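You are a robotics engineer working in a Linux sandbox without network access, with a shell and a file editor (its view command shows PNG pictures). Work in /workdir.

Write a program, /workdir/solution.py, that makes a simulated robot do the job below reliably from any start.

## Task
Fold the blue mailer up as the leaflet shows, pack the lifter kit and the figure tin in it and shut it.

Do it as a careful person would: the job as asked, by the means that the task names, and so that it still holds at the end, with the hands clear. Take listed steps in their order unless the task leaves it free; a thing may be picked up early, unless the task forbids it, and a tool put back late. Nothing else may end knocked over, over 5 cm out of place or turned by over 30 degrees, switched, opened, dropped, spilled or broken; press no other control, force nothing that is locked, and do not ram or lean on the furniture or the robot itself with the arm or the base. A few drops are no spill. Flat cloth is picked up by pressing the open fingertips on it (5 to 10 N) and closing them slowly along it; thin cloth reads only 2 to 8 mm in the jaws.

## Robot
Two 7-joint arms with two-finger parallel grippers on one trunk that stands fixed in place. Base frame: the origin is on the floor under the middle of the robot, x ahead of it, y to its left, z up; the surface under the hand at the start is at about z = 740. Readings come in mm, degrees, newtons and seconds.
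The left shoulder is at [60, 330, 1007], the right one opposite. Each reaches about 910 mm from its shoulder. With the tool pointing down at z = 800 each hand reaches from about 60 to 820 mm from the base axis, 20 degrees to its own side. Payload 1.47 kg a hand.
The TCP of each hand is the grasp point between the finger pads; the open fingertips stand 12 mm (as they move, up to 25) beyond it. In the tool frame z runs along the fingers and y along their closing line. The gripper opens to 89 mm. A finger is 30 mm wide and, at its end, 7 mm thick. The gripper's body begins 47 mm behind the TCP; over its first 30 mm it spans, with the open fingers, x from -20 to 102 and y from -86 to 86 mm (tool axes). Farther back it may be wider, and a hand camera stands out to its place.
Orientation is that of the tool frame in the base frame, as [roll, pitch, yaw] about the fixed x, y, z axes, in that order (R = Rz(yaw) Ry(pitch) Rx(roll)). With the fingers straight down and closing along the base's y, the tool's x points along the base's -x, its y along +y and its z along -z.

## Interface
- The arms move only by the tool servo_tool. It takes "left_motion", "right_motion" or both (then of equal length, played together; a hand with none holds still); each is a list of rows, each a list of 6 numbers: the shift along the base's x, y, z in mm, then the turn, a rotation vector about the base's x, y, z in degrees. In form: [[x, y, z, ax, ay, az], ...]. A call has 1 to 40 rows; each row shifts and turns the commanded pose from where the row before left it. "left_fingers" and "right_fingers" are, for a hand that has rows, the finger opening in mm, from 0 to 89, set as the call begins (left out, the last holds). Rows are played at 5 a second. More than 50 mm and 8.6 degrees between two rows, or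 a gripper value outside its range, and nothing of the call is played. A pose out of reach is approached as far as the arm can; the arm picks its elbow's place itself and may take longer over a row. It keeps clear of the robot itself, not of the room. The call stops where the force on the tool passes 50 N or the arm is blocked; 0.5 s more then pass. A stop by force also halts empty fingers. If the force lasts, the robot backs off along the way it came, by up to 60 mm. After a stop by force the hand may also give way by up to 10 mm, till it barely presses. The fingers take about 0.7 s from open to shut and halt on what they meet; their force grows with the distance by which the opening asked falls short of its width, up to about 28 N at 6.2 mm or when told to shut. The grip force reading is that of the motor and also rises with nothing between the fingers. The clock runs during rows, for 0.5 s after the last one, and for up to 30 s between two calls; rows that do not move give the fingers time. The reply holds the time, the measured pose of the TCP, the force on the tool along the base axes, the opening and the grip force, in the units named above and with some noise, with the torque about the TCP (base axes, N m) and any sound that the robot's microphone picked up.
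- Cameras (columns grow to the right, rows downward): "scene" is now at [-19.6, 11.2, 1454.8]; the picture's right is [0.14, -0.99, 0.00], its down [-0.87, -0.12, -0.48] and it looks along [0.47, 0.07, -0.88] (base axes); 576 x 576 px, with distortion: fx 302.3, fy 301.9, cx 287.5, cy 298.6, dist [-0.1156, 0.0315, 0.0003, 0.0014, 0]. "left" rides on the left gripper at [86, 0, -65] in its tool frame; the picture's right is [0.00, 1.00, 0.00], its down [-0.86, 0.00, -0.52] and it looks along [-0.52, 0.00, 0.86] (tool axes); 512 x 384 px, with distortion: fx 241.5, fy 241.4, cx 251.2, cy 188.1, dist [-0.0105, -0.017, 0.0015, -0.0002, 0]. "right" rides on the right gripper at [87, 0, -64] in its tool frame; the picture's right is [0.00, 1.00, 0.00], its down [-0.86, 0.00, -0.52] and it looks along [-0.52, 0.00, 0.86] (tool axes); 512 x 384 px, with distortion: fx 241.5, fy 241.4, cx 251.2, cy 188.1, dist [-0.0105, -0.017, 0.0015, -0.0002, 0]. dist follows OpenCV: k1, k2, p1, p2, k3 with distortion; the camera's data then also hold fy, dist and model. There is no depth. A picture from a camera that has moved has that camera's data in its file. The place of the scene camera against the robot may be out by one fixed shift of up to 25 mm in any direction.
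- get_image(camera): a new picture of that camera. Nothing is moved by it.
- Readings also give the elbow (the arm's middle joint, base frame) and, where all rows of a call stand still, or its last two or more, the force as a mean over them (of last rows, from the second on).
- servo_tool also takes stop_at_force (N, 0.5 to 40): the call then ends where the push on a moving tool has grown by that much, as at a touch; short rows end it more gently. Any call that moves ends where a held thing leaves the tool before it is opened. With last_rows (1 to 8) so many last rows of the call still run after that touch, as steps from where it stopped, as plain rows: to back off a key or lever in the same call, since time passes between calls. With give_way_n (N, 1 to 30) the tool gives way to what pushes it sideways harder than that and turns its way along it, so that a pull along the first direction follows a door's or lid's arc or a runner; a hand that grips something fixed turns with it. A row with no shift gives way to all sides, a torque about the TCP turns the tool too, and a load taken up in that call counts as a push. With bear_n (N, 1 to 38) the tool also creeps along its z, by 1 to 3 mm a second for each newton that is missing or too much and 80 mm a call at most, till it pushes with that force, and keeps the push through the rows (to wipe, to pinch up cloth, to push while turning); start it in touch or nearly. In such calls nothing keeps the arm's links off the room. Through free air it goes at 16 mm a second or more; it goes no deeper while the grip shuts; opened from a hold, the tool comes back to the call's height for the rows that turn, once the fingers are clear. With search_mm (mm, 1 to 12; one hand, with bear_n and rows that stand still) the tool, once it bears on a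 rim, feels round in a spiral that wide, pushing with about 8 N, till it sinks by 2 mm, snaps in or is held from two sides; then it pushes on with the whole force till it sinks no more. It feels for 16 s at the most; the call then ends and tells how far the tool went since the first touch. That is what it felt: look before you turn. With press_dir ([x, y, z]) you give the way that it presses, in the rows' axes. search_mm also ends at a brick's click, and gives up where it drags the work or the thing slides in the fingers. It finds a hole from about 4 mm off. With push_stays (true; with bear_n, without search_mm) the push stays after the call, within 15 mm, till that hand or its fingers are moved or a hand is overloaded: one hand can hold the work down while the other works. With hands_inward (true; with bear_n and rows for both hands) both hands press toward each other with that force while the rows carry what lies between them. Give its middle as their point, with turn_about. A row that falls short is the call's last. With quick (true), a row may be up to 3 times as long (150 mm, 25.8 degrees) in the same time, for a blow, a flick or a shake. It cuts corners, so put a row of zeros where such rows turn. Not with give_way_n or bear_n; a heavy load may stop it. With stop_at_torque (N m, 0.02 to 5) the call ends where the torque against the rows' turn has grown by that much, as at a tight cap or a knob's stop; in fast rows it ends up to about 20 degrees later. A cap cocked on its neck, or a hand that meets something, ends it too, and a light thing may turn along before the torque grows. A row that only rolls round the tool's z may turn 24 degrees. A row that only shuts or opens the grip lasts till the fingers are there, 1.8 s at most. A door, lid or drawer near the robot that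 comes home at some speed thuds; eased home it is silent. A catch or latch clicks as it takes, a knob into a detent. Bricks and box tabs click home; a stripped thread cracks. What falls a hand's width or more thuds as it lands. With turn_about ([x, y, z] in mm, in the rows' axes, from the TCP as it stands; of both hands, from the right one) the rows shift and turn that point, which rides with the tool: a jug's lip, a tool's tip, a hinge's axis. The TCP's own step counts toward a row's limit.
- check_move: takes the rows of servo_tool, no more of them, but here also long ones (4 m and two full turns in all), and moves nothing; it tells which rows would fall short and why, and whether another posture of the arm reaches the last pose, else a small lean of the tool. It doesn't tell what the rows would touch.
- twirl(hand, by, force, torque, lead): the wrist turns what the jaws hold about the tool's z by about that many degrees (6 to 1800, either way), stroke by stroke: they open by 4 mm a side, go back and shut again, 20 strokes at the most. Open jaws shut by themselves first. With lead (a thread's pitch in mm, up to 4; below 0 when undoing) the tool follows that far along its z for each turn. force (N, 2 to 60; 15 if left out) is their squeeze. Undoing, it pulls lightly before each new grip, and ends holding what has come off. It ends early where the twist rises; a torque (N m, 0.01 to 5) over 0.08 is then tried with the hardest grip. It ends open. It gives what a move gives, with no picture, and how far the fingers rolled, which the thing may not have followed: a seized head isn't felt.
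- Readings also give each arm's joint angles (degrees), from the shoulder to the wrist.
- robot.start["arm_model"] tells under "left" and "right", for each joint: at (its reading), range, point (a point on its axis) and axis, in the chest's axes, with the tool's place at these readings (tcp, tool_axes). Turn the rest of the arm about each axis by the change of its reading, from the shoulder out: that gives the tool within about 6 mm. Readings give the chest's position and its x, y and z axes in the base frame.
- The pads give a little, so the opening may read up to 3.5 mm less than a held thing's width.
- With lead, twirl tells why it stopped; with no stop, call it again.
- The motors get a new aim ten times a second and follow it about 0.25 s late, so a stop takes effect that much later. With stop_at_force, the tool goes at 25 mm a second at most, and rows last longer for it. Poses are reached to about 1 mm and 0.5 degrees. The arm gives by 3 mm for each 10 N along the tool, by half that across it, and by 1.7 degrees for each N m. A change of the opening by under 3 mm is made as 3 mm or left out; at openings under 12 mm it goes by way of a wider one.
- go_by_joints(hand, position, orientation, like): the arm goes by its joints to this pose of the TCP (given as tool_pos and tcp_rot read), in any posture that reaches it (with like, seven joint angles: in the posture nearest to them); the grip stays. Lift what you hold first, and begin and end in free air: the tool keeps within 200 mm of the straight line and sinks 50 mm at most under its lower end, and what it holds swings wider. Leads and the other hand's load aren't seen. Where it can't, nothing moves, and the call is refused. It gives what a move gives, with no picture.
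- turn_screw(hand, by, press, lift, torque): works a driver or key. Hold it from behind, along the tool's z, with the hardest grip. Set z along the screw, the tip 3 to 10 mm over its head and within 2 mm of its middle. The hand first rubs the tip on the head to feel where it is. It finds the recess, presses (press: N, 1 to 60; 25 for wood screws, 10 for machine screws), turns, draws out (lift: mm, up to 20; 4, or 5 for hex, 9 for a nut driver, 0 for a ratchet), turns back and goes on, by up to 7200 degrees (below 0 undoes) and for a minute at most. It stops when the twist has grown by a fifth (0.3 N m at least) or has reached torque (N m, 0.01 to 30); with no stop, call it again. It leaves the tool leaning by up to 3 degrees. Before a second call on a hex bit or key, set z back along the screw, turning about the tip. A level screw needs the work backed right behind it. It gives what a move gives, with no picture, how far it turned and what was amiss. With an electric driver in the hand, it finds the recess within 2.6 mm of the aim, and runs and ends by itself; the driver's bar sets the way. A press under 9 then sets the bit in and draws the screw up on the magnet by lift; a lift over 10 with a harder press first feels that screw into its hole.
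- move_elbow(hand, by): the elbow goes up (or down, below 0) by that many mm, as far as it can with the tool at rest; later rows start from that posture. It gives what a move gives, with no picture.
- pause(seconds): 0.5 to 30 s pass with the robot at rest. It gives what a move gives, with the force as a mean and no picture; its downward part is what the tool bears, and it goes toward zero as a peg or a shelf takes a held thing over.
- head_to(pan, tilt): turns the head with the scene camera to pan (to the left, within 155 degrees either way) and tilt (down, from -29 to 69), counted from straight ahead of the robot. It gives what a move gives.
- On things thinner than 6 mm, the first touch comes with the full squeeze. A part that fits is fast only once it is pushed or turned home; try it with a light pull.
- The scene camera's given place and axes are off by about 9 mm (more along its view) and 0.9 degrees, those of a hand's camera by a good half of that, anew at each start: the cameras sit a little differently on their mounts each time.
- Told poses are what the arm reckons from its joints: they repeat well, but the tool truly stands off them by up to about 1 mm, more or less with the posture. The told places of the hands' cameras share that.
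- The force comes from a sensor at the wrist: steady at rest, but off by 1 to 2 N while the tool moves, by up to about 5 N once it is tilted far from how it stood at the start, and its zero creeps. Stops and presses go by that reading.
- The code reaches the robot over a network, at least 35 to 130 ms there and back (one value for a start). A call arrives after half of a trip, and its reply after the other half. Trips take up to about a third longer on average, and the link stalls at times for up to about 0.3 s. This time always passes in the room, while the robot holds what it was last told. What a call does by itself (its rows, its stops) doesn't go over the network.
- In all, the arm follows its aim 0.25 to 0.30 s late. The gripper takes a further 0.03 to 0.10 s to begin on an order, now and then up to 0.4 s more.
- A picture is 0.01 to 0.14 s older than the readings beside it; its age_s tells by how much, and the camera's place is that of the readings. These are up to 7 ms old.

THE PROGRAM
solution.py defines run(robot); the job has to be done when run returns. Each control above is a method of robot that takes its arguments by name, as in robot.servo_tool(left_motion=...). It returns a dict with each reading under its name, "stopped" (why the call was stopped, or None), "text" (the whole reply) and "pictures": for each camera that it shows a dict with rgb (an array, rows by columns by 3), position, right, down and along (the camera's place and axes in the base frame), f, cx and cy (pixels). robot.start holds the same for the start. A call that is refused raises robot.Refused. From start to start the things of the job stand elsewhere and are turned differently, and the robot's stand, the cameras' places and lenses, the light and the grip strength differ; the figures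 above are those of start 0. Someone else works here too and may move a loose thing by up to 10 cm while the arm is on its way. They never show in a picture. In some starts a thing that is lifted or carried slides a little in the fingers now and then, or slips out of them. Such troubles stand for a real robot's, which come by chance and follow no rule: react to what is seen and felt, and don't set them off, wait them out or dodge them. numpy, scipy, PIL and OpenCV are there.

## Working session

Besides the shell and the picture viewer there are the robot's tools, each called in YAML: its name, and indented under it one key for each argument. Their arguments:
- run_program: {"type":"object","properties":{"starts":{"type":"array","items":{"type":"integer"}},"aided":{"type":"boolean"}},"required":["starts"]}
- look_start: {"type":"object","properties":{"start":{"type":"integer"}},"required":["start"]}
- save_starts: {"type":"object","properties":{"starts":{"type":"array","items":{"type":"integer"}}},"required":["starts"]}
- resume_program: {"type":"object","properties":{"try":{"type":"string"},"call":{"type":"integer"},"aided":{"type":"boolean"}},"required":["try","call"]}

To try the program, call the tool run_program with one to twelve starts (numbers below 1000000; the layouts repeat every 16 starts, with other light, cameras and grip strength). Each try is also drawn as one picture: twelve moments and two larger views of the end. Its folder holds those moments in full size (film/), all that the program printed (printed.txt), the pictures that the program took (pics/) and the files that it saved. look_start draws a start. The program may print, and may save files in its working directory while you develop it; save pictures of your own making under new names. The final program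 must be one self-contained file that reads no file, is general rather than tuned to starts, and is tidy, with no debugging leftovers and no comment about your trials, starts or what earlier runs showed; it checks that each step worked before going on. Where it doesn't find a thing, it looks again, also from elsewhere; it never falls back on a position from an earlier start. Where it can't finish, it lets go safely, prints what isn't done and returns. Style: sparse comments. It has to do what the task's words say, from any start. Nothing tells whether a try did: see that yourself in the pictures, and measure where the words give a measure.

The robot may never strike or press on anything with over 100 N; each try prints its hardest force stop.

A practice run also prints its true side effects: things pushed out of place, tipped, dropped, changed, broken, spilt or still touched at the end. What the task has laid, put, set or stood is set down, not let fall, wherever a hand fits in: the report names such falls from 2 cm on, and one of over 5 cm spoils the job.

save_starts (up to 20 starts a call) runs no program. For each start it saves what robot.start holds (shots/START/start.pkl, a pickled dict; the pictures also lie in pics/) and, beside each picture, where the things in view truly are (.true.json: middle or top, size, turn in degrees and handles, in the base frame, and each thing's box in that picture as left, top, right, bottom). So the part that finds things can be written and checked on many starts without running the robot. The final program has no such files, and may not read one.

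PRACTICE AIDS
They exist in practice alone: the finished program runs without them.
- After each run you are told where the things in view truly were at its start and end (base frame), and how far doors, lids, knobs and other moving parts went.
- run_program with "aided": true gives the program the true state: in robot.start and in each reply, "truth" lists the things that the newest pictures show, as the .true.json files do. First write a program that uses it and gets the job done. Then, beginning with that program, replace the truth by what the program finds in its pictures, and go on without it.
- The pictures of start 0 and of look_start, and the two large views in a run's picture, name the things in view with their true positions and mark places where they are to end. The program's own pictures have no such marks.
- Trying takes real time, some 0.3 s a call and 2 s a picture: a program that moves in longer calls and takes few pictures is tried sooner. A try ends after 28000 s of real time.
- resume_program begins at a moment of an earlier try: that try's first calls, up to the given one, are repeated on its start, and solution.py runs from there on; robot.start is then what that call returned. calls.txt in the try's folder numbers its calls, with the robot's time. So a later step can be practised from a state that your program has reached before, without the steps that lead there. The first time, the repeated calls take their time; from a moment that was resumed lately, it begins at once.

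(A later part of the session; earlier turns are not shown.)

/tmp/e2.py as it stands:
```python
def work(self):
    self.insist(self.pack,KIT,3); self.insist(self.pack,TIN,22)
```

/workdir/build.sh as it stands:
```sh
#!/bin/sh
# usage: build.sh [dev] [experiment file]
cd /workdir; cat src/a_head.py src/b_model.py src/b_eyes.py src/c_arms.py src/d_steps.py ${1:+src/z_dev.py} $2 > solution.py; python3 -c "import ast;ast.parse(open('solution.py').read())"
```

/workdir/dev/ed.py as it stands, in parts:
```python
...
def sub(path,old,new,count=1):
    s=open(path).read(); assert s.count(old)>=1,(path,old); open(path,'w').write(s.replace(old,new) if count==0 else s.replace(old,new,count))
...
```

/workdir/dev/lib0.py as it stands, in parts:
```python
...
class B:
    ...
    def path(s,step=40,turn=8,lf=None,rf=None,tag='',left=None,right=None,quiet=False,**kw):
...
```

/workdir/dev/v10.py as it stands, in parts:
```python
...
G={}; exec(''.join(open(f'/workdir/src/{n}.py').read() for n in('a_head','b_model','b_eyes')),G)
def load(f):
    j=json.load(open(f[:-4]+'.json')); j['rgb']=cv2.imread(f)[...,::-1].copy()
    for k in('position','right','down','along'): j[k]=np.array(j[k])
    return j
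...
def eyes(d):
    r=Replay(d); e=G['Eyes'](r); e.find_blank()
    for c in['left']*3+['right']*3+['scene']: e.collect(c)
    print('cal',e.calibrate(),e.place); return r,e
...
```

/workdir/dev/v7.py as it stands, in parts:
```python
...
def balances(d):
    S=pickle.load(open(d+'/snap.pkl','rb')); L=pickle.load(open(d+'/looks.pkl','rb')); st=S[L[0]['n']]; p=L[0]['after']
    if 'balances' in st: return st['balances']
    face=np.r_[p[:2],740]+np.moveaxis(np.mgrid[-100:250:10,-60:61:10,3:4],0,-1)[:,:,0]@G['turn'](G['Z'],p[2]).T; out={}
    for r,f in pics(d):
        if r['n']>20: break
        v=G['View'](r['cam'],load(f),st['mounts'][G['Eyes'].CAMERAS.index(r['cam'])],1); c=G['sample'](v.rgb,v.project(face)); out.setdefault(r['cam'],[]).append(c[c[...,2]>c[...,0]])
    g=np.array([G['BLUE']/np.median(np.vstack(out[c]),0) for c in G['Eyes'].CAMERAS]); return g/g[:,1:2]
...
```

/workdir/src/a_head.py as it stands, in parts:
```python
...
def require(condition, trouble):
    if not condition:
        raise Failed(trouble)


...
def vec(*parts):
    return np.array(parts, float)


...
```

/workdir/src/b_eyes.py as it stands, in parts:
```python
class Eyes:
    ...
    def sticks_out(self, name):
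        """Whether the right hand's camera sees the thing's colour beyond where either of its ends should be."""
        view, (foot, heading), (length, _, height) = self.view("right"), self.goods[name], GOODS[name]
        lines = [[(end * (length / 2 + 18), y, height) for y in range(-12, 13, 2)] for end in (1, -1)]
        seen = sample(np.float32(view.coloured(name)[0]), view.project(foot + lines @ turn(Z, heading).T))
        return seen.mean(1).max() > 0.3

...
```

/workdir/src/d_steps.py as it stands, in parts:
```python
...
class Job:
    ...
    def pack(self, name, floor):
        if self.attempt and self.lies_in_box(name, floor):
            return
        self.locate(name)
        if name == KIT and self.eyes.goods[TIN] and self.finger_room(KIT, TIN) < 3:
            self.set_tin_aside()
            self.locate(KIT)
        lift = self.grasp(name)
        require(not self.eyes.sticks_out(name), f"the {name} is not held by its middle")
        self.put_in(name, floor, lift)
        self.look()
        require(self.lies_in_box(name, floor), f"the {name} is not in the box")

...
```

```bash
cd /workdir; cat dev/ed.py; python3 - <<'E'
import sys; sys.path.insert(0,'dev')
from ed import *
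sub(E,'''        lines = [[(end * (length / 2 + 18), y, height) for y in range(-12, 13, 2)] for end in (1, -1)]
''','''        beyond = np.outer((1, -1), length / 2 + vec(18, 28)).ravel()
        lines = [[(x, y, height) for y in range(-12, 13, 2)] for x in beyond]
''')
sub(D,'''        require(not self.eyes.sticks_out(name), f"the {name} is not held by its middle")
''','''        require(self.attempt > 1 or not self.eyes.sticks_out(name), f"the {name} is not held by its middle")
''')
E
grep -n "sticks_out" -A7 src/b_eyes.py; python3 dev/mkexp.py 068_start409 306 /tmp/e2.py
```

```text
D,A,E,H,M=('/workdir/src/'+n+'.py' for n in('d_steps','c_arms','b_eyes','a_head','b_model'))
def sub(path,old,new,count=1):
    s=open(path).read(); assert s.count(old)>=1,(path,old); open(path,'w').write(s.replace(old,new) if count==0 else s.replace(old,new,count))
def between(path,a,b,new):
    s=open(path).read(); i=s.index(a); j=s.index(b,i); open(path,'w').write(s[:i]+new+s[j:])
193:    def sticks_out(self, name):
194-        """Whether the right hand's camera sees the thing's colour beyond where either of its ends should be."""
195-        view, (foot, heading), (length, _, height) = self.view("right"), self.goods[name], GOODS[name]
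196-        beyond = np.outer((1, -1), length / 2 + vec(18, 28)).ravel()
197-        lines = [[(x, y, height) for y in range(-12, 13, 2)] for x in beyond]
198-        seen = sample(np.float32(view.coloured(name)[0]), view.project(foot + lines @ turn(Z, heading).T))
199-        return seen.mean(1).max() > 0.3
200-
```

resume_program:
  try: "068_start409"
  call: 306
  aided: true

```text
start 409: the program ran to its end; ended at 649 s after 93 calls; force stops 0; side effects: none; picture: runs/071_start409/film.png
truly, at the start (base frame, mm): blue mailer middle [391.0, 98.0, 741.0], turned -96.0 degrees; lifter kit middle [457.0, -238.0, 759.0], turned 113.0 degrees; blue mailer inside top [395.0, 98.0, 743.0], turned -96.0 degrees; figure tin middle [551.0, -204.0, 758.0], turned 106.0 degrees; blue mailer left outer wall middle [403.0, 218.0, 741.0], turned to -0.0 degrees (shut 90.0, open 0.0); blue mailer left back ear middle [483.0, 197.0, 741.0], turned to 0.0 degrees (shut 90.0, open 0.0); blue mailer left wall top middle [406.0, 252.0, 741.0], turned to -0.0 degrees (shut 90.0, open 0.0); swap goods board middle [504.0, -221.0, 745.0], turned 110.0 degrees; blue mailer back wall middle [473.0, 90.0, 741.0], turned to -0.0 degrees (shut 90.0, open 0.0); blue mailer left inner wall middle [410.0, 286.0, 741.0], turned to -0.0 degrees (shut 90.0, open 0.0); blue mailer left front ear middle [320.0, 213.0, 741.0], turned to -0.0 degrees (shut 90.0, open 0.0); blue mailer left lid wing middle [564.0, 181.0, 741.0], turned to 0.0 degrees (shut 90.0, open 0.0); blue mailer front wall middle [308.0, 107.0, 741.0], turned to 0.0 degrees (shut 90.0, open 0.0); blue mailer right inner wall middle [372.0, -90.0, 741.0], turned to -0.0 degrees (shut 90.0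, open 0.0); blue mailer lid middle [554.0, 82.0, 741.0], turned to -0.0 degrees (shut 90.0, open 0.0); blue mailer right wall top middle [375.0, -56.0, 741.0], turned to -0.0 degrees (shut 90.0, open 0.0)
truly, at the end (base frame, mm): blue mailer middle [419.0, 129.0, 741.0], turned -88.0 degrees; lifter kit middle [420.0, 130.0, 752.0], turned 91.0 degrees; blue mailer inside top [423.0, 129.0, 743.0], turned -88.0 degrees; figure tin middle [420.0, 132.0, 770.0], turned 92.0 degrees; blue mailer left lid wing middle [490.0, 208.0, 855.0], turned to 90.2 degrees (shut 90.0, open 0.0); blue mailer right lid wing middle [496.0, 55.0, 855.0], turned to 90.3 degrees (shut 90.0, open 0.0); blue mailer right wall top middle [422.0, 44.0, 805.0], turned to 89.5 degrees (shut 90.0, open 0.0); blue mailer left wall top middle [416.0, 214.0, 804.0], turned to 92.7 degrees (shut 90.0, open 0.0); blue mailer right outer wall middle [422.0, 40.0, 773.0], turned to 89.6 degrees (shut 90.0, open 0.0); blue mailer left outer wall middle [416.0, 217.0, 773.0], turned to 89.6 degrees (shut 90.0, open 0.0); blue mailer right front ear middle [393.0, 43.0, 772.0], turned to 89.4 degrees (shut 90.0, open 0.0); blue mailer right inner wall middle [422.0, 48.0, 774.0], turned to 89.9 degrees (shut 90.0, open 0.0); blue mailer left inner wall middle [416.0, 210.0, 774.0], turned to 86.6 degrees (shut 90.0, open 0.0); blue mailer left front ear middle [387.0, 213.0, 772.0], turned to 89.4 degrees (shut 90.0, open 0.0); blue mailer left back ear middle [445.0, 215.0, 772.0], turned to 89.4 degrees (shut 90.0, open 0.0); blue mailer right back ear middle [451.0, 45.0, 772.0], turned to 89.4 degrees (shut 90.0, open 0.0)
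truly, parts that move: blue mailer left outer wall turns from 90 (shut) to 0 (open) degrees: -0 at the start, -0 to 89.6 on the way, 89.6 at the end; blue mailer left back ear turns from 90 (shut) to 0 (open) degrees: 0 at the start, 0 to 89.4 on the way, 89.4 at the end; blue mailer left wall top turns from 90 (shut) to 0 (open) degrees: -0 at the start, -0 to 92.7 on the way, 92.7 at the end; blue mailer back wall turns from 90 (shut) to 0 (open) degrees: -0 at the start, -0 to 89.6 on the way, 89.6 at the end; blue mailer left inner wall turns from 90 (shut) to 0 (open) degrees: -0 at the start, -0 to 86.6 on the way, 86.6 at the end; blue mailer left front ear turns from 90 (shut) to 0 (open) degrees: -0 at the start, -0 to 89.4 on the way, 89.4 at the end; blue mailer left lid wing turns from 90 (shut) to 0 (open) degrees: 0 at the start, 0 to 90.2 on the way, 90.2 at the end; blue mailer front wall turns from 90 (shut) to 0 (open) degrees: 0 at the start, 0 to 89.9 on the way, 89.9 at the end
 -59] 
389 put_in:1199<_work:1419  r[-0.7  0.9 70.3] e[-0.7  0.9 -0.2] F[1.4 0.4 0.1] w43.9 j[ 11  46  52  97 -42  58 -15] 
390 put_in:1201<_work:1419  r[-0.2  0.6 52.4] e[-0.2  0.6  1.9] F[1.4 0.2 0.2] w43.9 j[ 12  47  50  97 -43  57 -14] touch
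391 put_in:1202<_work:1419  r[-0.1  0.6 52.4] e[ 0.1 -0.   0. ] F[ 1.3 -0.1  0.5] w49.2 j[ 12  47  50  97 -43  57 -14] 
392 put_in:1204<_work:1419  r[  0.5  -0.7 103.7] e[ 0.5 -0.7  0.2] F[ 1.1 -0.   0.1] w49.2 j[ 10  43  54  96 -38  62 -16] 
393 rest:772<_work:1419  r[-29.9 -10.7 199.9] e[ 0.1 -0.7 -0.1] F[1.2 0.6 0.2] w49.2 j[  3  32  63  97 -30  70 -18] 
394 rest:774<_work:1419 go_by_joints right [-86  60 109 149 -11  30 -59] [126.1, -570.2, 1170.0] 
395 rest:775<_work:1419  r[ -27.1 -198.8  260. ] e[ 0.3  0.2 -0.4] F[1.1 0.3 0.4] w88.8 j[-86  60 109 149 -11  30 -59] 
398 LOOK pack:1224<_work:1419 [420.3 130.    2.1] err [1.3 1.  0.1] q [594  13]   0s
399 SPOT figure tin right (array([422.9, 137.8, 760.6]), 93) err (array([ 2.9,  5.8, -0.9]), np.float64(1.2))
........................................................................................................................................................................................................................................................................................................................................................................................................................................................................................................................................................................................................................................................................................................................................................................................................................................................................................................................................................................................................................................................................................................................................................................................................................................................................................................................................................................................................................................................................................................................................
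```

```bash
cd /workdir; grep -n -i "trouble\|FAILED\|SPOT\|grasp" runs/071_start409/printed.txt | cut -c1-200; ls runs/071_start409/pics/*right.png
```

```text
2:308 SPOT lifter kit right (array([ 457.8, -237.3,  750.1]), 113) err (array([0.8, 0.7, 0.6]), np.float64(0.1))
3:309 SPOT figure tin right (array([ 552.4, -203.8,  750.4]), 106) err (array([1.4, 0.2, 0.9]), np.float64(-0.3))
5:311 SPOT lifter kit right (array([ 460.9, -237.4,  750.5]), 113) err (array([-3.1, -1.4,  1. ]), np.float64(-0.2))
6:312 grasp:1171<_work:1419  r[  27.6 -368.9   54.1] e[ 1.2 -0.5 -0.5] F[ 1.1 -0.   0. ] w67.9 j[-63  30  74 138 -45  43 -67] 
7:313 grasp:1172<_work:1419  r[  27.1 -368.5   48.1] e[ 0.7 -0.1 34.5] F[1.  0.3 0.5] w67.9 j[-61  30  73 138 -46  42 -66] touch
8:Trouble: the fingers do not fit round the lifter kit
19:328 SPOT lifter kit right None err None
20:329 SPOT lifter kit left (array([ 499. , -240.6,  741.8]), 114) err (array([  4. , -12.6,  -7.7]), np.float64(0.5))
22:332 SPOT lifter kit scene (array([ 497.5, -228. ,  750.3]), 111) err (array([2.5, 0. , 0.8]), np.float64(-1.7))
24:335 SPOT lifter kit right (array([ 496.8, -228. ,  750.5]), 113) err (array([1.8, 0. , 1. ]), np.float64(-0.3))
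25:336 SPOT figure tin right (array([ 552.4, -204.1,  751. ]), 105) err (array([ 1.4, -0.1,  1.5]), np.float64(-0.6))
27:338 SPOT lifter kit right (array([ 497.3, -228.1,  750.9]), 113) err (array([ 2.3, -0.1,  1.4]), np.float64(-0.3))
29:341 SPOT figure tin scene (array([ 554.8, -202.7,  749.6]), 107) err (array([3.8, 1.3, 0.1]), np.float64(0.6))
31:344 SPOT figure tin right (array([ 552.1, -203.7,  750. ]), 105) err (array([1.1, 0.3, 0.5]), np.float64(-0.7))
33:346 SPOT figure tin right (array([ 552.5, -204.3,  750.7]), 105) err (array([ 1.5, -0.3,  1.2]), np.float64(-0.9))
34:347 grasp:1171<_work:1419  r[ 118.  -338.3   46.3] e[-1.1  0.7 -0.7] F[1.3 0.2 0. ] w85.9 j[-108  -44  117  116   51   53  -34] 
35:348 grasp:1172<_work:1419  r[ 118.3 -338.1   23.8] e[-0.7  0.9 15.8] F[1.4 0.2 0.5] w85.9 j[-110  -46  120  116   54   51  -36] touch
36:349 grasp:1176<_work:1419  r[ 119.  -338.8   34. ] e[ 0.   0.2 -0. ] F[1.3 0.5 0. ] w85.9 j[-110  -46  119  116   53   52  -36] 
37:350 grasp:1177<_work:1419  r[ 119.4 -339.8   34.2] e[ 0.4 -0.7  0.2] F[1.  0.7 0.4] w70.1 j[-110  -46  119  116   53   52  -36] 
43:357 SPOT lifter kit scene (array([ 497.2, -228.2,  750.3]), 112) err (array([ 2.2, -0.2,  0.8]), np.float64(-1.1))
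45:360 SPOT lifter kit right (array([ 496.4, -227.3,  751.2]), 112) err (array([1.4, 0.7, 1.7]), np.float64(-0.6))
46:361 SPOT figure tin right (array([ 574.1, -197. ,  750.7]), 105) err (array([ 3.1, -1. ,  1.2]), np.float64(0.2))
48:363 SPOT lifter kit right (array([ 497.1, -227.9,  751. ]), 113) err (array([2.1, 0.1, 1.5]), np.float64(-0.3))
49:364 grasp:1171<_work:1419  r[  62.5 -360.3   55.1] e[-0.2  0.2 -0. ] F[1.1 0.1 0.2] w67.9 j[-116  -20  129  132   27   37 -119] 
50:365 grasp:1172<_work:1419  r[  63.4 -359.7   29.9] e[ 0.7  0.7 15.8] F[1.3 0.6 0.9] w68.4 j[-119  -24  134  132   32   35 -123] touch
51:366 grasp:1176<_work:1419  r[  61.5 -359.7   39.6] e[-1.2  0.7 -0.6] F[1.5 0.3 0.4] w67.9 j[-117  -23  131  132   30   36 -121] 
52:367 grasp:1177<_work:1419  r[  62.  -361.2   40.2] e[-0.7 -0.8 -0. ] F[1.5 0.2 0.2] w51.6 j[-117  -23  131  132   30   36 -121] 
61:379 SPOT lifter kit right (array([420.6, 134.8, 739.1]), 92) err (array([ 0.6,  4.8, -3.4]), np.float64(1.1))
63:381 SPOT figure tin right (array([ 572.8, -197.3,  749. ]), 105) err (array([ 1.8, -1.3, -0.5]), np.float64(0.4))
65:383 SPOT figure tin right (array([ 573.1, -197.4,  749. ]), 105) err (array([ 2.1, -1.4, -0.5]), np.float64(0.1))
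66:384 grasp:1171<_work:1419  r[ 140.  -332.    52.8] e[-0.6  0.6 -0.2] F[ 0.8  0.3 -0.3] w59.5 j[-37  44  59 111 -47  54 -60] 
67:385 grasp:1172<_work:1419  r[ 140.2 -332.4   31.2] e[-0.4  0.3 17.2] F[1.6 0.3 0.6] w59.5 j[-36  46  56 111 -50  52 -58] touch
68:386 grasp:1176<_work:1419  r[ 140.4 -332.4   40.8] e[-0.2  0.3 -0. ] F[ 1.4  0.3 -0.1] w59.5 j[-37  45  58 111 -48  52 -59] 
69:387 grasp:1177<_work:1419  r[ 140.7 -333.4   40.7] e[ 0.  -0.7 -0.1] F[1.5 0.1 0. ] w43.9 j[-37  45  57 111 -48  52 -59] 
78:399 SPOT figure tin right (array([422.9, 137.8, 760.6]), 93) err (array([ 2.9,  5.8, -0.9]), np.float64(1.2))
runs/071_start409/pics/351_right.png
runs/071_start409/pics/352_right.png
runs/071_start409/pics/354_right.png
runs/071_start409/pics/362_right.png
runs/071_start409/pics/369_right.png
runs/071_start409/pics/371_right.png
runs/071_start409/pics/378_right.png
runs/071_start409/pics/379_right.png
runs/071_start409/pics/381_right.png
runs/071_start409/pics/387_right.png
runs/071_start409/pics/389_right.png
runs/071_start409/pics/403_right.png
runs/071_start409/pics/404_right.png
runs/071_start409/pics/406_right.png
runs/071_start409/pics/411_right.png
runs/071_start409/pics/420_right.png
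runs/071_start409/pics/422_right.png
runs/071_start409/pics/424_right.png
runs/071_start409/pics/426_right.png
runs/071_start409/pics/431_right.png
runs/071_start409/pics/440_right.png
runs/071_start409/pics/442_right.png
```

```bash
cd /workdir; cat > dev/v12.py <<'E'
import sys,pickle; sys.path.insert(0,'/workdir/dev')
from v10 import *
d='/workdir/runs/071_start409/'
S=pickle.load(open(d+'snap.pkl','rb'))
out=[]
for n,call,name in((411,368,'lifter kit'),(431,388,'figure tin')):
    st=S[call]; pic=load(d+f'pics/{n}_right.png')
    class R:
        def get_image(s,camera): return {'pictures':{camera:pic}}
    e=G['Eyes'](R()); e.mounts[:]=st['mounts']; e.balances[:]=st['balances']
    foot,h=st['goods'][name]; row=''
    for s in range(-60,61,4):
        e.goods[name]=(foot+s*np.array([G['cos'](h),G['sin'](h),0]),h)
        row+=f" {s}{'!' if e.sticks_out(name) else '.'}"
    print(name,row); out.append(pic['rgb'][...,::-1])
cv2.imwrite('/tmp/m.png',np.hstack(out))
E
python3 dev/v12.py
```

```text
lifter kit  -60. -56. -52. -48! -44! -40. -36! -32! -28! -24! -20! -16! -12! -8. -4. 0. 4. 8. 12. 16. 20. 24! 28! 32! 36! 40! 44! 48! 52! 56! 60!
figure tin  -60! -56! -52! -48! -44! -40! -36! -32! -28! -24! -20! -16! -12! -8. -4. 0. 4. 8. 12. 16. 20! 24! 28! 32! 36! 40! 44! 48! 52! 56! 60!
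```

View /tmp/m.png

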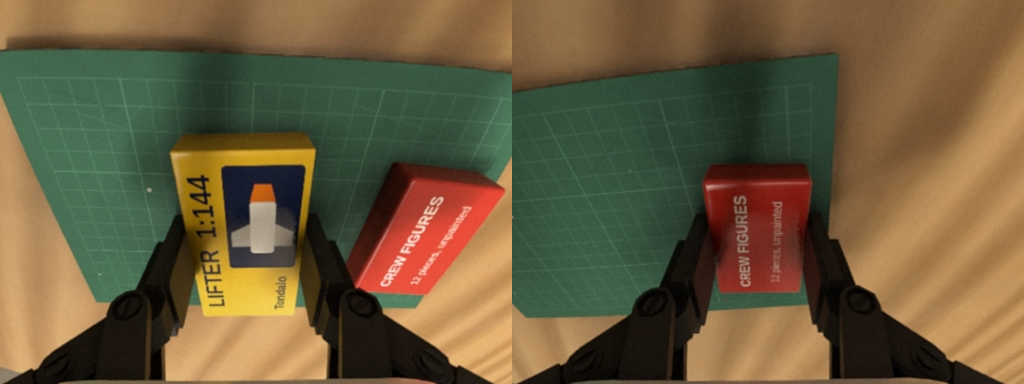

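```bash
cd /workdir; python3 - <<'E'
import sys; sys.path.insert(0,'dev')
from ed import *
sub(E,'for y in range(-12, 13, 2)] for x in beyond]','for y in range(-20, 21, 2)] for x in beyond]')
sub(E,'return seen.mean(1).max() > 0.3','return seen.mean(1).max() > 0.2')
E
python3 dev/v12.py; ./build.sh; grep -c "Spy\|truth\|pickle" solution.py; awk 'length>120' solution.py | wc -l; python3 -m pyflakes solution.py 2>&1 | head; rm -rf src_v9; cp -r src src_v9; wc -l solution.py
```

```text
lifter kit  -60! -56! -52! -48! -44! -40! -36! -32! -28! -24! -20! -16! -12! -8. -4. 0. 4. 8. 12. 16. 20! 24! 28! 32! 36! 40! 44! 48! 52! 56! 60!
figure tin  -60! -56! -52! -48! -44! -40! -36! -32! -28! -24! -20! -16! -12! -8. -4. 0. 4. 8. 12. 16. 20! 24! 28! 32! 36! 40! 44! 48! 52! 56! 60!
0
0
python3.13: No module named pyflakes
1319 solution.py
```

run_program:
  starts: [416,417,418,419,420,421,422,423,424,425,426,427]

```text
start 416: the program ran to its end; ended at 667 s after 406 calls; force stops 0; side effects: none; picture: runs/072_start416/film.png
truly, at the start (base frame, mm): blue mailer middle [329.0, 153.0, 741.0], turned -63.0 degrees; lifter kit middle [471.0, -110.0, 759.0], turned -58.0 degrees; blue mailer inside top [333.0, 155.0, 743.0], turned -63.0 degrees; figure tin middle [384.0, -159.0, 758.0], turned -65.0 degrees; blue mailer back wall middle [404.0, 191.0, 741.0], turned to -0.0 degrees (shut 90.0, open 0.0); blue mailer lid middle [476.0, 227.0, 741.0], turned to -0.0 degrees (shut 90.0, open 0.0); blue mailer right back ear middle [451.0, 94.0, 741.0], turned to 0.0 degrees (shut 90.0, open 0.0); blue mailer right lid wing middle [521.0, 138.0, 741.0], turned to 0.0 degrees (shut 90.0, open 0.0); blue mailer left back ear middle [354.0,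 286.0, 741.0], turned to 0.0 degrees (shut 90.0, open 0.0); blue mailer left lid wing middle [431.0, 317.0, 741.0], turned to 0.0 degrees (shut 90.0, open 0.0); swap goods board middle [428.0, -134.0, 745.0], turned -61.0 degrees; blue mailer tuck flap middle [546.0, 262.0, 741.0], turned to -0.0 degrees (shut 90.0, open 0.0); blue mailer right outer wall middle [383.0, 46.0, 741.0], turned to -0.0 degrees (shut 90.0, open 0.0); blue mailer left outer wall middle [275.0, 260.0, 741.0], turned to -0.0 degrees (shut 90.0, open 0.0); blue mailer right inner wall middle [414.0, -15.0, 741.0], turned to -0.0 degrees (shut 90.0, open 0.0); blue mailer right wall top middle [399.0, 15.0, 741.0], turned to -0.0 degrees (shut 90.0, open 0.0)
truly, at the end (base frame, mm): blue mailer left wall top middle [380.0, 285.0, 804.0], turned to 92.4 degrees (shut 90.0, open 0.0); blue mailer right wall top middle [390.0, 115.0, 805.0], turned to 88.7 degrees (shut 90.0, open 0.0); blue mailer left outer wall middle [380.0, 289.0, 773.0], turned to 89.6 degrees (shut 90.0, open 0.0); blue mailer left lid wing middle [382.0, 277.0, 779.0], turned to 90.8 degrees (shut 90.0, open 0.0); blue mailer left inner wall middle [381.0, 282.0, 774.0], turned to 86.9 degrees (shut 90.0, open 0.0); blue mailer right lid wing middle [391.0, 123.0, 779.0], turned to 89.4 degrees (shut 90.0, open 0.0); blue mailer right outer wall middle [390.0, 112.0, 773.0], turned to 89.6 degrees (shut 90.0, open 0.0); blue mailer right inner wall middle [390.0, 119.0, 774.0], turned to 90.7 degrees (shut 90.0, open 0.0); blue mailer lid middle [386.0, 200.0, 802.0], turned to 91.3 degrees (shut 90.0, open 0.0); swap goods board middle [428.0, -134.0, 745.0], turned -61.0 degrees; blue mailer front wall middle [333.0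, 197.0, 773.0], turned to 89.3 degrees (shut 90.0, open 0.0); blue mailer back wall middle [436.0, 203.0, 773.0], turned to 91.1 degrees (shut 90.0, open 0.0); mailer leaflet middle [750.0, 141.0, 873.0], turned -105.0 degrees
truly, parts that move: blue mailer back wall turns from 90 (shut) to 0 (open) degrees: -0 at the start, -0 to 143.5 on the way, 91.1 at the end; blue mailer lid turns from 90 (shut) to 0 (open) degrees: -0 at the start, -102.2 to 91.5 on the way, 91.3 at the end; blue mailer right back ear turns from 90 (shut) to 0 (open) degrees: 0 at the start, -15.7 to 152.2 on the way, 89.4 at the end; blue mailer right lid wing turns from 90 (shut) to 0 (open) degrees: 0 at the start, 0 to 156.8 on the way, 89.4 at the end; blue mailer left back ear turns from 90 (shut) to 0 (open) degrees: 0 at the start, -15.7 to 155.6 on the way, 89.4 at the end; blue mailer left lid wing turns from 90 (shut) to 0 (open) degrees: 0 at the start, 0 to 159.5 on the way, 90.8 at the end; blue mailer tuck flap turns from 90 (shut) to 0 (open) degrees: -0 at the start, -1.2 to 134.7 on the way, 88.3 at the end; blue mailer right outer wall turns from 90 (shut) to 0 (open) degrees: -0 at the start, -0 to 90.4 on the way, 89.6 at the end

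start 417: the program ran to its end; ended at 702 s after 426 calls; force stops 0; side effects: none; picture: runs/072_start417/film.png
truly, at the start (base frame, mm): blue mailer middle [334.0, 108.0, 741.0], turned -118.0 degrees; lifter kit middle [430.0, -341.0, 759.0], turned -107.0 degrees; blue mailer inside top [338.0, 106.0, 743.0], turned -118.0 degrees; figure tin middle [336.0, -307.0, 758.0], turned -114.0 degrees; blue mailer back wall middle [407.0, 68.0, 741.0], turned to -0.0 degrees (shut 90.0, open 0.0); blue mailer left back ear middle [457.0, 164.0, 741.0], turned to 0.0 degrees (shut 90.0, open 0.0); blue mailer lid middle [479.0, 30.0, 741.0], turned to -0.0 degrees (shut 90.0, open 0.0); blue mailer left lid wing middle [526.0, 118.0, 741.0], turned to 0.0 degrees (shut 90.0, open 0.0); blue mailer left outer wall middle [391.0, 213.0, 741.0], turned to -0.0 degrees (shut 90.0, open 0.0); swap goods board middle [383.0, -324.0, 745.0], turned -110.0 degrees; blue mailer tuck flap middle [547.0, -7.0, 741.0], turned to -0.0 degrees (shut 90.0, open 0.0); blue mailer left wall top middle [408.0, 244.0, 741.0], turned to -0.0 degrees (shut 90.0, open 0.0); blue mailer right back ear middle [355.0, -26.0, 741.0], turned to 0.0 degrees (shut 90.0, open 0.0); blue mailer right lid wing middle [431.0, -58.0, 741.0], turned to 0.0 degrees (shut 90.0, open 0.0); blue mailer left inner wall middle [424.0, 274.0, 741.0], turned to -0.0 degrees (shut 90.0, open 0.0); blue mailer front wall middle [261.0, 147.0, 741.0], turned to 0.0 degrees (shut 90.0, open 0.0)
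truly, at the end (base frame, mm): blue mailer right wall top middle [412.0, 44.0, 804.0], turned to 93.3 degrees (shut 90.0, open 0.0); blue mailer left wall top middle [404.0, 214.0, 804.0], turned to 92.3 degrees (shut 90.0, open 0.0); blue mailer right lid wing middle [413.0, 52.0, 779.0], turned to 89.0 degrees (shut 90.0, open 0.0); blue mailer right outer wall middle [412.0, 41.0, 773.0], turned to 89.6 degrees (shut 90.0, open 0.0); blue mailer left lid wing middle [406.0, 206.0, 779.0], turned to 89.8 degrees (shut 90.0, open 0.0); blue mailer left outer wall middle [404.0, 218.0, 773.0], turned to 89.6 degrees (shut 90.0, open 0.0); blue mailer right inner wall middle [412.0, 48.0, 773.0], turned to 86.0 degrees (shut 90.0, open 0.0); blue mailer left inner wall middle [404.0, 211.0, 774.0], turned to 87.0 degrees (shut 90.0, open 0.0); blue mailer lid middle [408.0, 129.0, 802.0], turned to 91.3 degrees (shut 90.0, open 0.0); blue mailer front wall middle [356.0, 127.0, 773.0], turned to 89.2 degrees (shut 90.0, open 0.0); blue mailer back wall middle [459.0, 132.0, 773.0], turned to 91.2 degrees (shut 90.0, open 0.0); swap goods board middle [383.0, -324.0, 745.0], turned -110.0 degrees; mailer leaflet middle [757.0, -56.0, 873.0], turned -84.0 degrees
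truly, parts that move: blue mailer back wall turns from 90 (shut) to 0 (open) degrees: -0 at the start, -0 to 142.8 on the way, 91.2 at the end; blue mailer left back ear turns from 90 (shut) to 0 (open) degrees: 0 at the start, -13.8 to 155.2 on the way, 89.4 at the end; blue mailer lid turns from 90 (shut) to 0 (open) degrees: -0 at the start, -102.3 to 91.5 on the way, 91.3 at the end; blue mailer left lid wing turns from 90 (shut) to 0 (open) degrees: 0 at the start, 0 to 157.2 on the way, 89.8 at the end; blue mailer left outer wall turns from 90 (shut) to 0 (open) degrees: -0 at the start, -0 to 90.4 on the way, 89.6 at the end; blue mailer tuck flap turns from 90 (shut) to 0 (open) degrees: -0 at the start, -1.1 to 134.4 on the way, 88.3 at the end; blue mailer left wall top turns from 90 (shut) to 0 (open) degrees: -0 at the start, -0 to 97 on the way, 92.3 at the end; blue mailer right back ear turns from 90 (shut) to 0 (open) degrees: 0 at the start, -13.8 to 156.9 on the way, 89.4 at the end

start 418: the program ran to its end; ended at 747 s after 421 calls; force stops 0; side effects: none; picture: runs/072_start418/film.png
truly, at the start (base frame, mm): blue mailer middle [335.0, 181.0, 741.0], turned -106.0 degrees; lifter kit middle [397.0, -107.0, 759.0], turned -2.0 degrees; blue mailer inside top [339.0, 179.0, 743.0], turned -106.0 degrees; figure tin middle [389.0, -207.0, 758.0], turned -9.0 degrees; swap goods board middle [393.0, -157.0, 745.0], turned -5.0 degrees; blue mailer left back ear middle [443.0, 261.0, 741.0], turned to 0.0 degrees (shut 90.0, open 0.0); blue mailer left inner wall middle [388.0, 362.0, 741.0], turned to -0.0 degrees (shut 90.0, open 0.0); blue mailer left lid wing middle [521.0, 231.0, 741.0], turned to 0.0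 degrees (shut 90.0, open 0.0); blue mailer left wall top middle [378.0, 329.0, 741.0], turned to -0.0 degrees (shut 90.0, open 0.0); blue mailer left outer wall middle [368.0, 296.0, 741.0], turned to -0.0 degrees (shut 90.0, open 0.0); blue mailer right lid wing middle [465.0, 39.0, 741.0], turned to 0.0 degrees (shut 90.0, open 0.0); blue mailer right back ear middle [383.0, 55.0, 741.0], turned to 0.0 degrees (shut 90.0, open 0.0); blue mailer right inner wall middle [282.0, -1.0, 741.0], turned to -0.0 degrees (shut 90.0, open 0.0); blue mailer right wall top middle [292.0, 32.0, 741.0], turned to -0.0 degrees (shut 90.0, open 0.0); blue mailer back wall middle [415.0, 157.0, 741.0], turned to -0.0 degrees (shut 90.0, open 0.0); blue mailer lid middle [493.0, 135.0, 741.0], turned to -0.0 degrees (shut 90.0, open 0.0)
truly, at the end (base frame, mm): blue mailer left wall top middle [421.0, 318.0, 804.0], turned to 92.7 degrees (shut 90.0, open 0.0); blue mailer right wall top middle [429.0, 148.0, 805.0], turned to 87.1 degrees (shut 90.0, open 0.0); blue mailer left lid wing middle [423.0, 310.0, 779.0], turned to 89.0 degrees (shut 90.0, open 0.0); blue mailer left outer wall middle [421.0, 321.0, 773.0], turned to 89.6 degrees (shut 90.0, open 0.0); blue mailer right outer wall middle [430.0, 144.0, 773.0], turned to 89.6 degrees (shut 90.0, open 0.0); blue mailer right lid wing middle [430.0, 156.0, 779.0], turned to 91.1 degrees (shut 90.0, open 0.0); blue mailer left inner wall middle [421.0, 314.0, 774.0], turned to 86.7 degrees (shut 90.0, open 0.0); blue mailer right inner wall middle [429.0, 152.0, 774.0], turned to 92.2 degrees (shut 90.0, open 0.0); blue mailer lid middle [426.0, 233.0, 802.0], turned to 91.4 degrees (shut 90.0, open 0.0); blue mailer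 front wall middle [373.0, 230.0, 773.0], turned to 89.3 degrees (shut 90.0, open 0.0); blue mailer tuck flap middle [376.0, 230.0, 772.0], turned to 88.2 degrees (shut 90.0, open 0.0); blue mailer back wall middle [476.0, 235.0, 773.0], turned to 91.1 degrees (shut 90.0, open 0.0); swap goods board middle [393.0, -157.0, 745.0], turned -5.0 degrees
truly, parts that move: blue mailer left back ear turns from 90 (shut) to 0 (open) degrees: 0 at the start, -14.3 to 154.5 on the way, 89.4 at the end; blue mailer left inner wall turns from 90 (shut) to 0 (open) degrees: -0 at the start, -0 to 100 on the way, 86.7 at the end; blue mailer left lid wing turns from 90 (shut) to 0 (open) degrees: 0 at the start, 0 to 154.7 on the way, 89 at the end; blue mailer left wall top turns from 90 (shut) to 0 (open) degrees: -0 at the start, -0 to 96.8 on the way, 92.7 at the end; blue mailer left outer wall turns from 90 (shut) to 0 (open) degrees: -0 at the start, -0 to 90.4 on the way, 89.6 at the end; blue mailer right lid wing turns from 90 (shut) to 0 (open) degrees: 0 at the start, 0 to 157.6 on the way, 91.1 at the end; blue mailer right back ear turns from 90 (shut) to 0 (open) degrees: 0 at the start, -14.3 to 155.4 on the way, 89.4 at the end; blue mailer right inner wall turns from 90 (shut) to 0 (open) degrees: -0 at the start, -0 to 109.7 on the way, 92.2 at the end

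start 419: the program ran to its end; ended at 691 s after 419 calls; force stops 0; side effects: none; picture: runs/072_start419/film.png
truly, at the start (base frame, mm): blue mailer middle [330.0, 93.0, 741.0], turned -83.0 degrees; lifter kit middle [479.0, -245.0, 759.0], turned -9.0 degrees; blue mailer inside top [334.0, 94.0, 743.0], turned -83.0 degrees; figure tin middle [459.0, -343.0, 758.0], turned -16.0 degrees; blue mailer back wall middle [413.0, 103.0, 741.0], turned to -0.0 degrees (shut 90.0, open 0.0); blue mailer lid middle [494.0, 112.0, 741.0], turned to -0.0 degrees (shut 90.0, open 0.0); swap goods board middle [469.0, -294.0, 745.0], turned -12.0 degrees; blue mailer left lid wing middle [482.0, 212.0, 741.0], turned to 0.0 degrees (shut 90.0, open 0.0); blue mailer right lid wing middle [505.0, 13.0, 741.0], turned to 0.0 degrees (shut 90.0, open 0.0); blue mailer left back ear middle [399.0, 210.0, 741.0], turned to 0.0 degrees (shut 90.0, open 0.0); blue mailer right back ear middle [424.0, -4.0, 741.0], turned to 0.0 degrees (shut 90.0, open 0.0); blue mailer tuck flap middle [571.0, 121.0, 741.0], turned to -0.0 degrees (shut 90.0, open 0.0); blue mailer left outer wall middle [316.0, 212.0, 741.0], turned to -0.0 degrees (shut 90.0, open 0.0); blue mailer right outer wall middle [344.0, -26.0, 741.0], turned to -0.0 degrees (shut 90.0, open 0.0); blue mailer left wall top middle [312.0, 247.0, 741.0], turned to -0.0 degrees (shut 90.0, open 0.0); blue mailer right wall top middle [348.0, -61.0, 741.0], turned to -0.0 degrees (shut 90.0, open 0.0)
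truly, at the end (base frame, mm): blue mailer left wall top middle [410.0, 227.0, 804.0], turned to 92.6 degrees (shut 90.0, open 0.0); blue mailer right wall top middle [415.0, 56.0, 805.0], turned to 87.8 degrees (shut 90.0, open 0.0); blue mailer left lid wing middle [411.0, 218.0, 780.0], turned to 90.1 degrees (shut 90.0, open 0.0); blue mailer left outer wall middle [409.0, 230.0, 773.0], turned to 89.6 degrees (shut 90.0, open 0.0); blue mailer right outer wall middle [415.0, 53.0, 773.0], turned to 89.6 degrees (shut 90.0, open 0.0); blue mailer right lid wing middle [416.0, 65.0, 780.0], turned to 91.3 degrees (shut 90.0, open 0.0); blue mailer left inner wall middle [410.0, 223.0, 774.0], turned to 86.7 degrees (shut 90.0, open 0.0); blue mailer right inner wall middle [415.0, 60.0, 774.0], turned to 91.5 degrees (shut 90.0, open 0.0); blue mailer lid middle [413.0, 141.0, 803.0], turned to 91.0 degrees (shut 90.0, open 0.0); blue mailer tuck flap middle [363.0, 140.0, 773.0], turned to 88.6 degrees (shut 90.0, open 0.0); blue mailer front wall middle [360.0, 140.0, 773.0], turned to 89.2 degrees (shut 90.0, open 0.0); blue mailer back wall middle [463.0, 143.0, 773.0], turned to 91.2 degrees (shut 90.0, open 0.0); swap goods board middle [469.0, -294.0, 745.0], turned -12.0 degrees; mailer leaflet middle [748.0, 30.0, 873.0], turned -91.0 degrees
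truly, parts that move: blue mailer back wall turns from 90 (shut) to 0 (open) degrees: -0 at the start, -0 to 143.3 on the way, 91.2 at the end; blue mailer lid turns from 90 (shut) to 0 (open) degrees: -0 at the start, -101.9 to 91.5 on the way, 91 at the end; blue mailer left lid wing turns from 90 (shut) to 0 (open) degrees: 0 at the start, 0 to 158.3 on the way, 90.1 at the end; blue mailer right lid wing turns from 90 (shut) to 0 (open) degrees: 0 at the start, 0 to 159.7 on the way, 91.3 at the end; blue mailer left back ear turns from 90 (shut) to 0 (open) degrees: 0 at the start, -14.9 to 152.7 on the way, 89.4 at the end; blue mailer right back ear turns from 90 (shut) to 0 (open) degrees: 0 at the start, -14.9 to 152.8 on the way, 89.4 at the end; blue mailer tuck flap turns from 90 (shut) to 0 (open) degrees: -0 at the start, -0.7 to 134.6 on the way, 88.6 at the end; blue mailer left outer wall turns from 90 (shut) to 0 (open) degrees: -0 at the start, -0 to 90.4 on the way, 89.6 at the end

start 420: the program ran to its end; ended at 733 s after 407 calls; force stops 0; side effects: none; picture: runs/072_start420/film.png
truly, at the start (base frame, mm): blue mailer middle [303.0, 73.0, 741.0], turned -87.0 degrees; lifter kit middle [379.0, -351.0, 759.0], turned 169.0 degrees; blue mailer inside top [307.0, 74.0, 743.0], turned -87.0 degrees; figure tin middle [402.0, -254.0, 758.0], turned 162.0 degrees; swap goods board middle [390.0, -303.0, 745.0], turned 166.0 degrees; blue mailer lid middle [468.0, 83.0, 741.0], turned to -0.0 degrees (shut 90.0, open 0.0); blue mailer left lid wing middle [462.0, 182.0, 741.0], turned to 0.0 degrees (shut 90.0, open 0.0); blue mailer back wall middle [386.0, 78.0, 741.0], turned to -0.0 degrees (shut 90.0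, open 0.0); blue mailer left back ear middle [379.0, 185.0, 741.0], turned to 0.0 degrees (shut 90.0, open 0.0); blue mailer tuck flap middle [545.0, 87.0, 741.0], turned to -0.0 degrees (shut 90.0, open 0.0); blue mailer right lid wing middle [473.0, -17.0, 741.0], turned to 0.0 degrees (shut 90.0, open 0.0); blue mailer right back ear middle [391.0, -29.0, 741.0], turned to 0.0 degrees (shut 90.0, open 0.0); blue mailer left outer wall middle [297.0, 193.0, 741.0], turned to -0.0 degrees (shut 90.0, open 0.0); blue mailer left wall top middle [295.0, 228.0, 741.0], turned to -0.0 degrees (shut 90.0, open 0.0); blue mailer left inner wall middle [293.0, 262.0, 741.0], turned to -0.0 degrees (shut 90.0, open 0.0); blue mailer right outer wall middle [310.0, -46.0, 741.0], turned to -0.0 degrees (shut 90.0, open 0.0)
truly, at the end (base frame, mm): blue mailer left wall top middle [406.0, 232.0, 804.0], turned to 92.8 degrees (shut 90.0, open 0.0); blue mailer right wall top middle [415.0, 62.0, 805.0], turned to 88.6 degrees (shut 90.0, open 0.0); blue mailer left lid wing middle [408.0, 224.0, 780.0], turned to 89.5 degrees (shut 90.0, open 0.0); blue mailer left outer wall middle [406.0, 236.0, 773.0], turned to 89.6 degrees (shut 90.0, open 0.0); blue mailer right lid wing middle [416.0, 70.0, 780.0], turned to 89.5 degrees (shut 90.0, open 0.0); blue mailer right outer wall middle [415.0, 59.0, 773.0], turned to 89.6 degrees (shut 90.0, open 0.0); blue mailer left inner wall middle [406.0, 229.0, 774.0], turned to 86.6 degrees (shut 90.0, open 0.0); blue mailer right inner wall middle [415.0, 66.0, 774.0], turned to 90.8 degrees (shut 90.0, open 0.0); blue mailer lid middle [411.0, 147.0, 803.0], turned to 91.0 degrees (shut 90.0, open 0.0); blue mailer tuck flap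 middle [362.0, 145.0, 773.0], turned to 88.6 degrees (shut 90.0, open 0.0); blue mailer front wall middle [359.0, 145.0, 773.0], turned to 89.2 degrees (shut 90.0, open 0.0); blue mailer back wall middle [461.0, 150.0, 773.0], turned to 91.1 degrees (shut 90.0, open 0.0); swap goods board middle [390.0, -303.0, 745.0], turned 166.0 degrees; mailer leaflet middle [779.0, 95.0, 873.0], turned -107.0 degrees
truly, parts that move: blue mailer lid turns from 90 (shut) to 0 (open) degrees: -0 at the start, -102 to 91.5 on the way, 91 at the end; blue mailer left lid wing turns from 90 (shut) to 0 (open) degrees: 0 at the start, 0 to 156.8 on the way, 89.5 at the end; blue mailer back wall turns from 90 (shut) to 0 (open) degrees: -0 at the start, -0 to 144.1 on the way, 91.1 at the end; blue mailer left back ear turns from 90 (shut) to 0 (open) degrees: 0 at the start, -17.3 to 154.3 on the way, 89.4 at the end; blue mailer tuck flap turns from 90 (shut) to 0 (open) degrees: -0 at the start, -1.8 to 134.8 on the way, 88.6 at the end; blue mailer right lid wing turns from 90 (shut) to 0 (open) degrees: 0 at the start, 0 to 156.4 on the way, 89.5 at the end; blue mailer right back ear turns from 90 (shut) to 0 (open) degrees: 0 at the start, -17.3 to 152.5 on the way, 89.4 at the end; blue mailer left outer wall turns from 90 (shut) to 0 (open) degrees: -0 at the start, -0 to 90.4 on the way, 89.6 at the end

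start 421: the program ran to its end; ended at 672 s after 408 calls; force stops 0; side effects: none; picture: runs/072_start421/film.png
truly, at the start (base frame, mm): blue mailer middle [508.0, 207.0, 741.0], turned -109.0 degrees; lifter kit middle [552.0, -245.0, 759.0], turned -133.0 degrees; blue mailer inside top [512.0, 206.0, 743.0], turned -109.0 degrees; figure tin middle [482.0, -173.0, 758.0], turned -140.0 degrees; blue mailer front wall middle [430.0, 234.0, 741.0], turned to 0.0 degrees (shut 90.0, open 0.0); blue mailer left front ear middle [466.0, 336.0, 741.0], turned to -0.0 degrees (shut 90.0, open 0.0); blue mailer left outer wall middle [547.0, 321.0, 741.0], turned to -0.0 degrees (shut 90.0, open 0.0); blue mailer left wall top middle [558.0, 354.0, 741.0], turned to -0.0 degrees (shut 90.0, open 0.0); blue mailer right front ear middle [396.0, 132.0, 741.0], turned to -0.0 degrees (shut 90.0, open 0.0); blue mailer back wall middle [587.0, 180.0, 741.0], turned to -0.0 degrees (shut 90.0, open 0.0); blue mailer left inner wall middle [570.0, 386.0, 741.0], turned to -0.0 degrees (shut 90.0, open 0.0); blue mailer left back ear middle [620.0, 283.0, 741.0], turned to 0.0 degrees (shut 90.0, open 0.0); blue mailer right outer wall middle [469.0, 94.0, 741.0], turned to -0.0 degrees (shut 90.0, open 0.0); blue mailer right wall top middle [458.0, 61.0, 741.0], turned to -0.0 degrees (shut 90.0, open 0.0); blue mailer right back ear middle [550.0, 79.0, 741.0], turned to 0.0 degrees (shut 90.0, open 0.0); blue mailer right inner wall middle [446.0, 29.0, 741.0], turned to -0.0 degrees (shut 90.0, open 0.0)
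truly, at the end (base frame, mm): blue mailer left wall top middle [413.0, 233.0, 804.0], turned to 91.2 degrees (shut 90.0, open 0.0); blue mailer right wall top middle [419.0, 62.0, 805.0], turned to 89.8 degrees (shut 90.0, open 0.0); blue mailer left lid wing middle [415.0, 225.0, 779.0], turned to 89.5 degrees (shut 90.0, open 0.0); blue mailer left outer wall middle [413.0, 236.0, 773.0], turned to 89.6 degrees (shut 90.0, open 0.0); blue mailer right outer wall middle [419.0, 59.0, 773.0], turned to 89.6 degrees (shut 90.0, open 0.0); blue mailer right lid wing middle [420.0, 70.0, 779.0], turned to 89.0 degrees (shut 90.0, open 0.0); blue mailer left inner wall middle [413.0, 229.0, 774.0], turned to 88.1 degrees (shut 90.0, open 0.0); blue mailer right inner wall middle [419.0, 66.0, 774.0], turned to 89.5 degrees (shut 90.0, open 0.0); blue mailer lid middle [416.0, 148.0, 802.0], turned to 91.3 degrees (shut 90.0, open 0.0); blue mailer front wall middle [364.0, 146.0, 773.0], turned to 89.3 degrees (shut 90.0, open 0.0); blue mailer tuck flap middle [367.0, 146.0, 772.0], turned to 88.2 degrees (shut 90.0, open 0.0); blue mailer back wall middle [467.0, 149.0, 773.0], turned to 91.1 degrees (shut 90.0, open 0.0); swap goods board middle [517.0, -209.0, 745.0], turned -136.0 degrees
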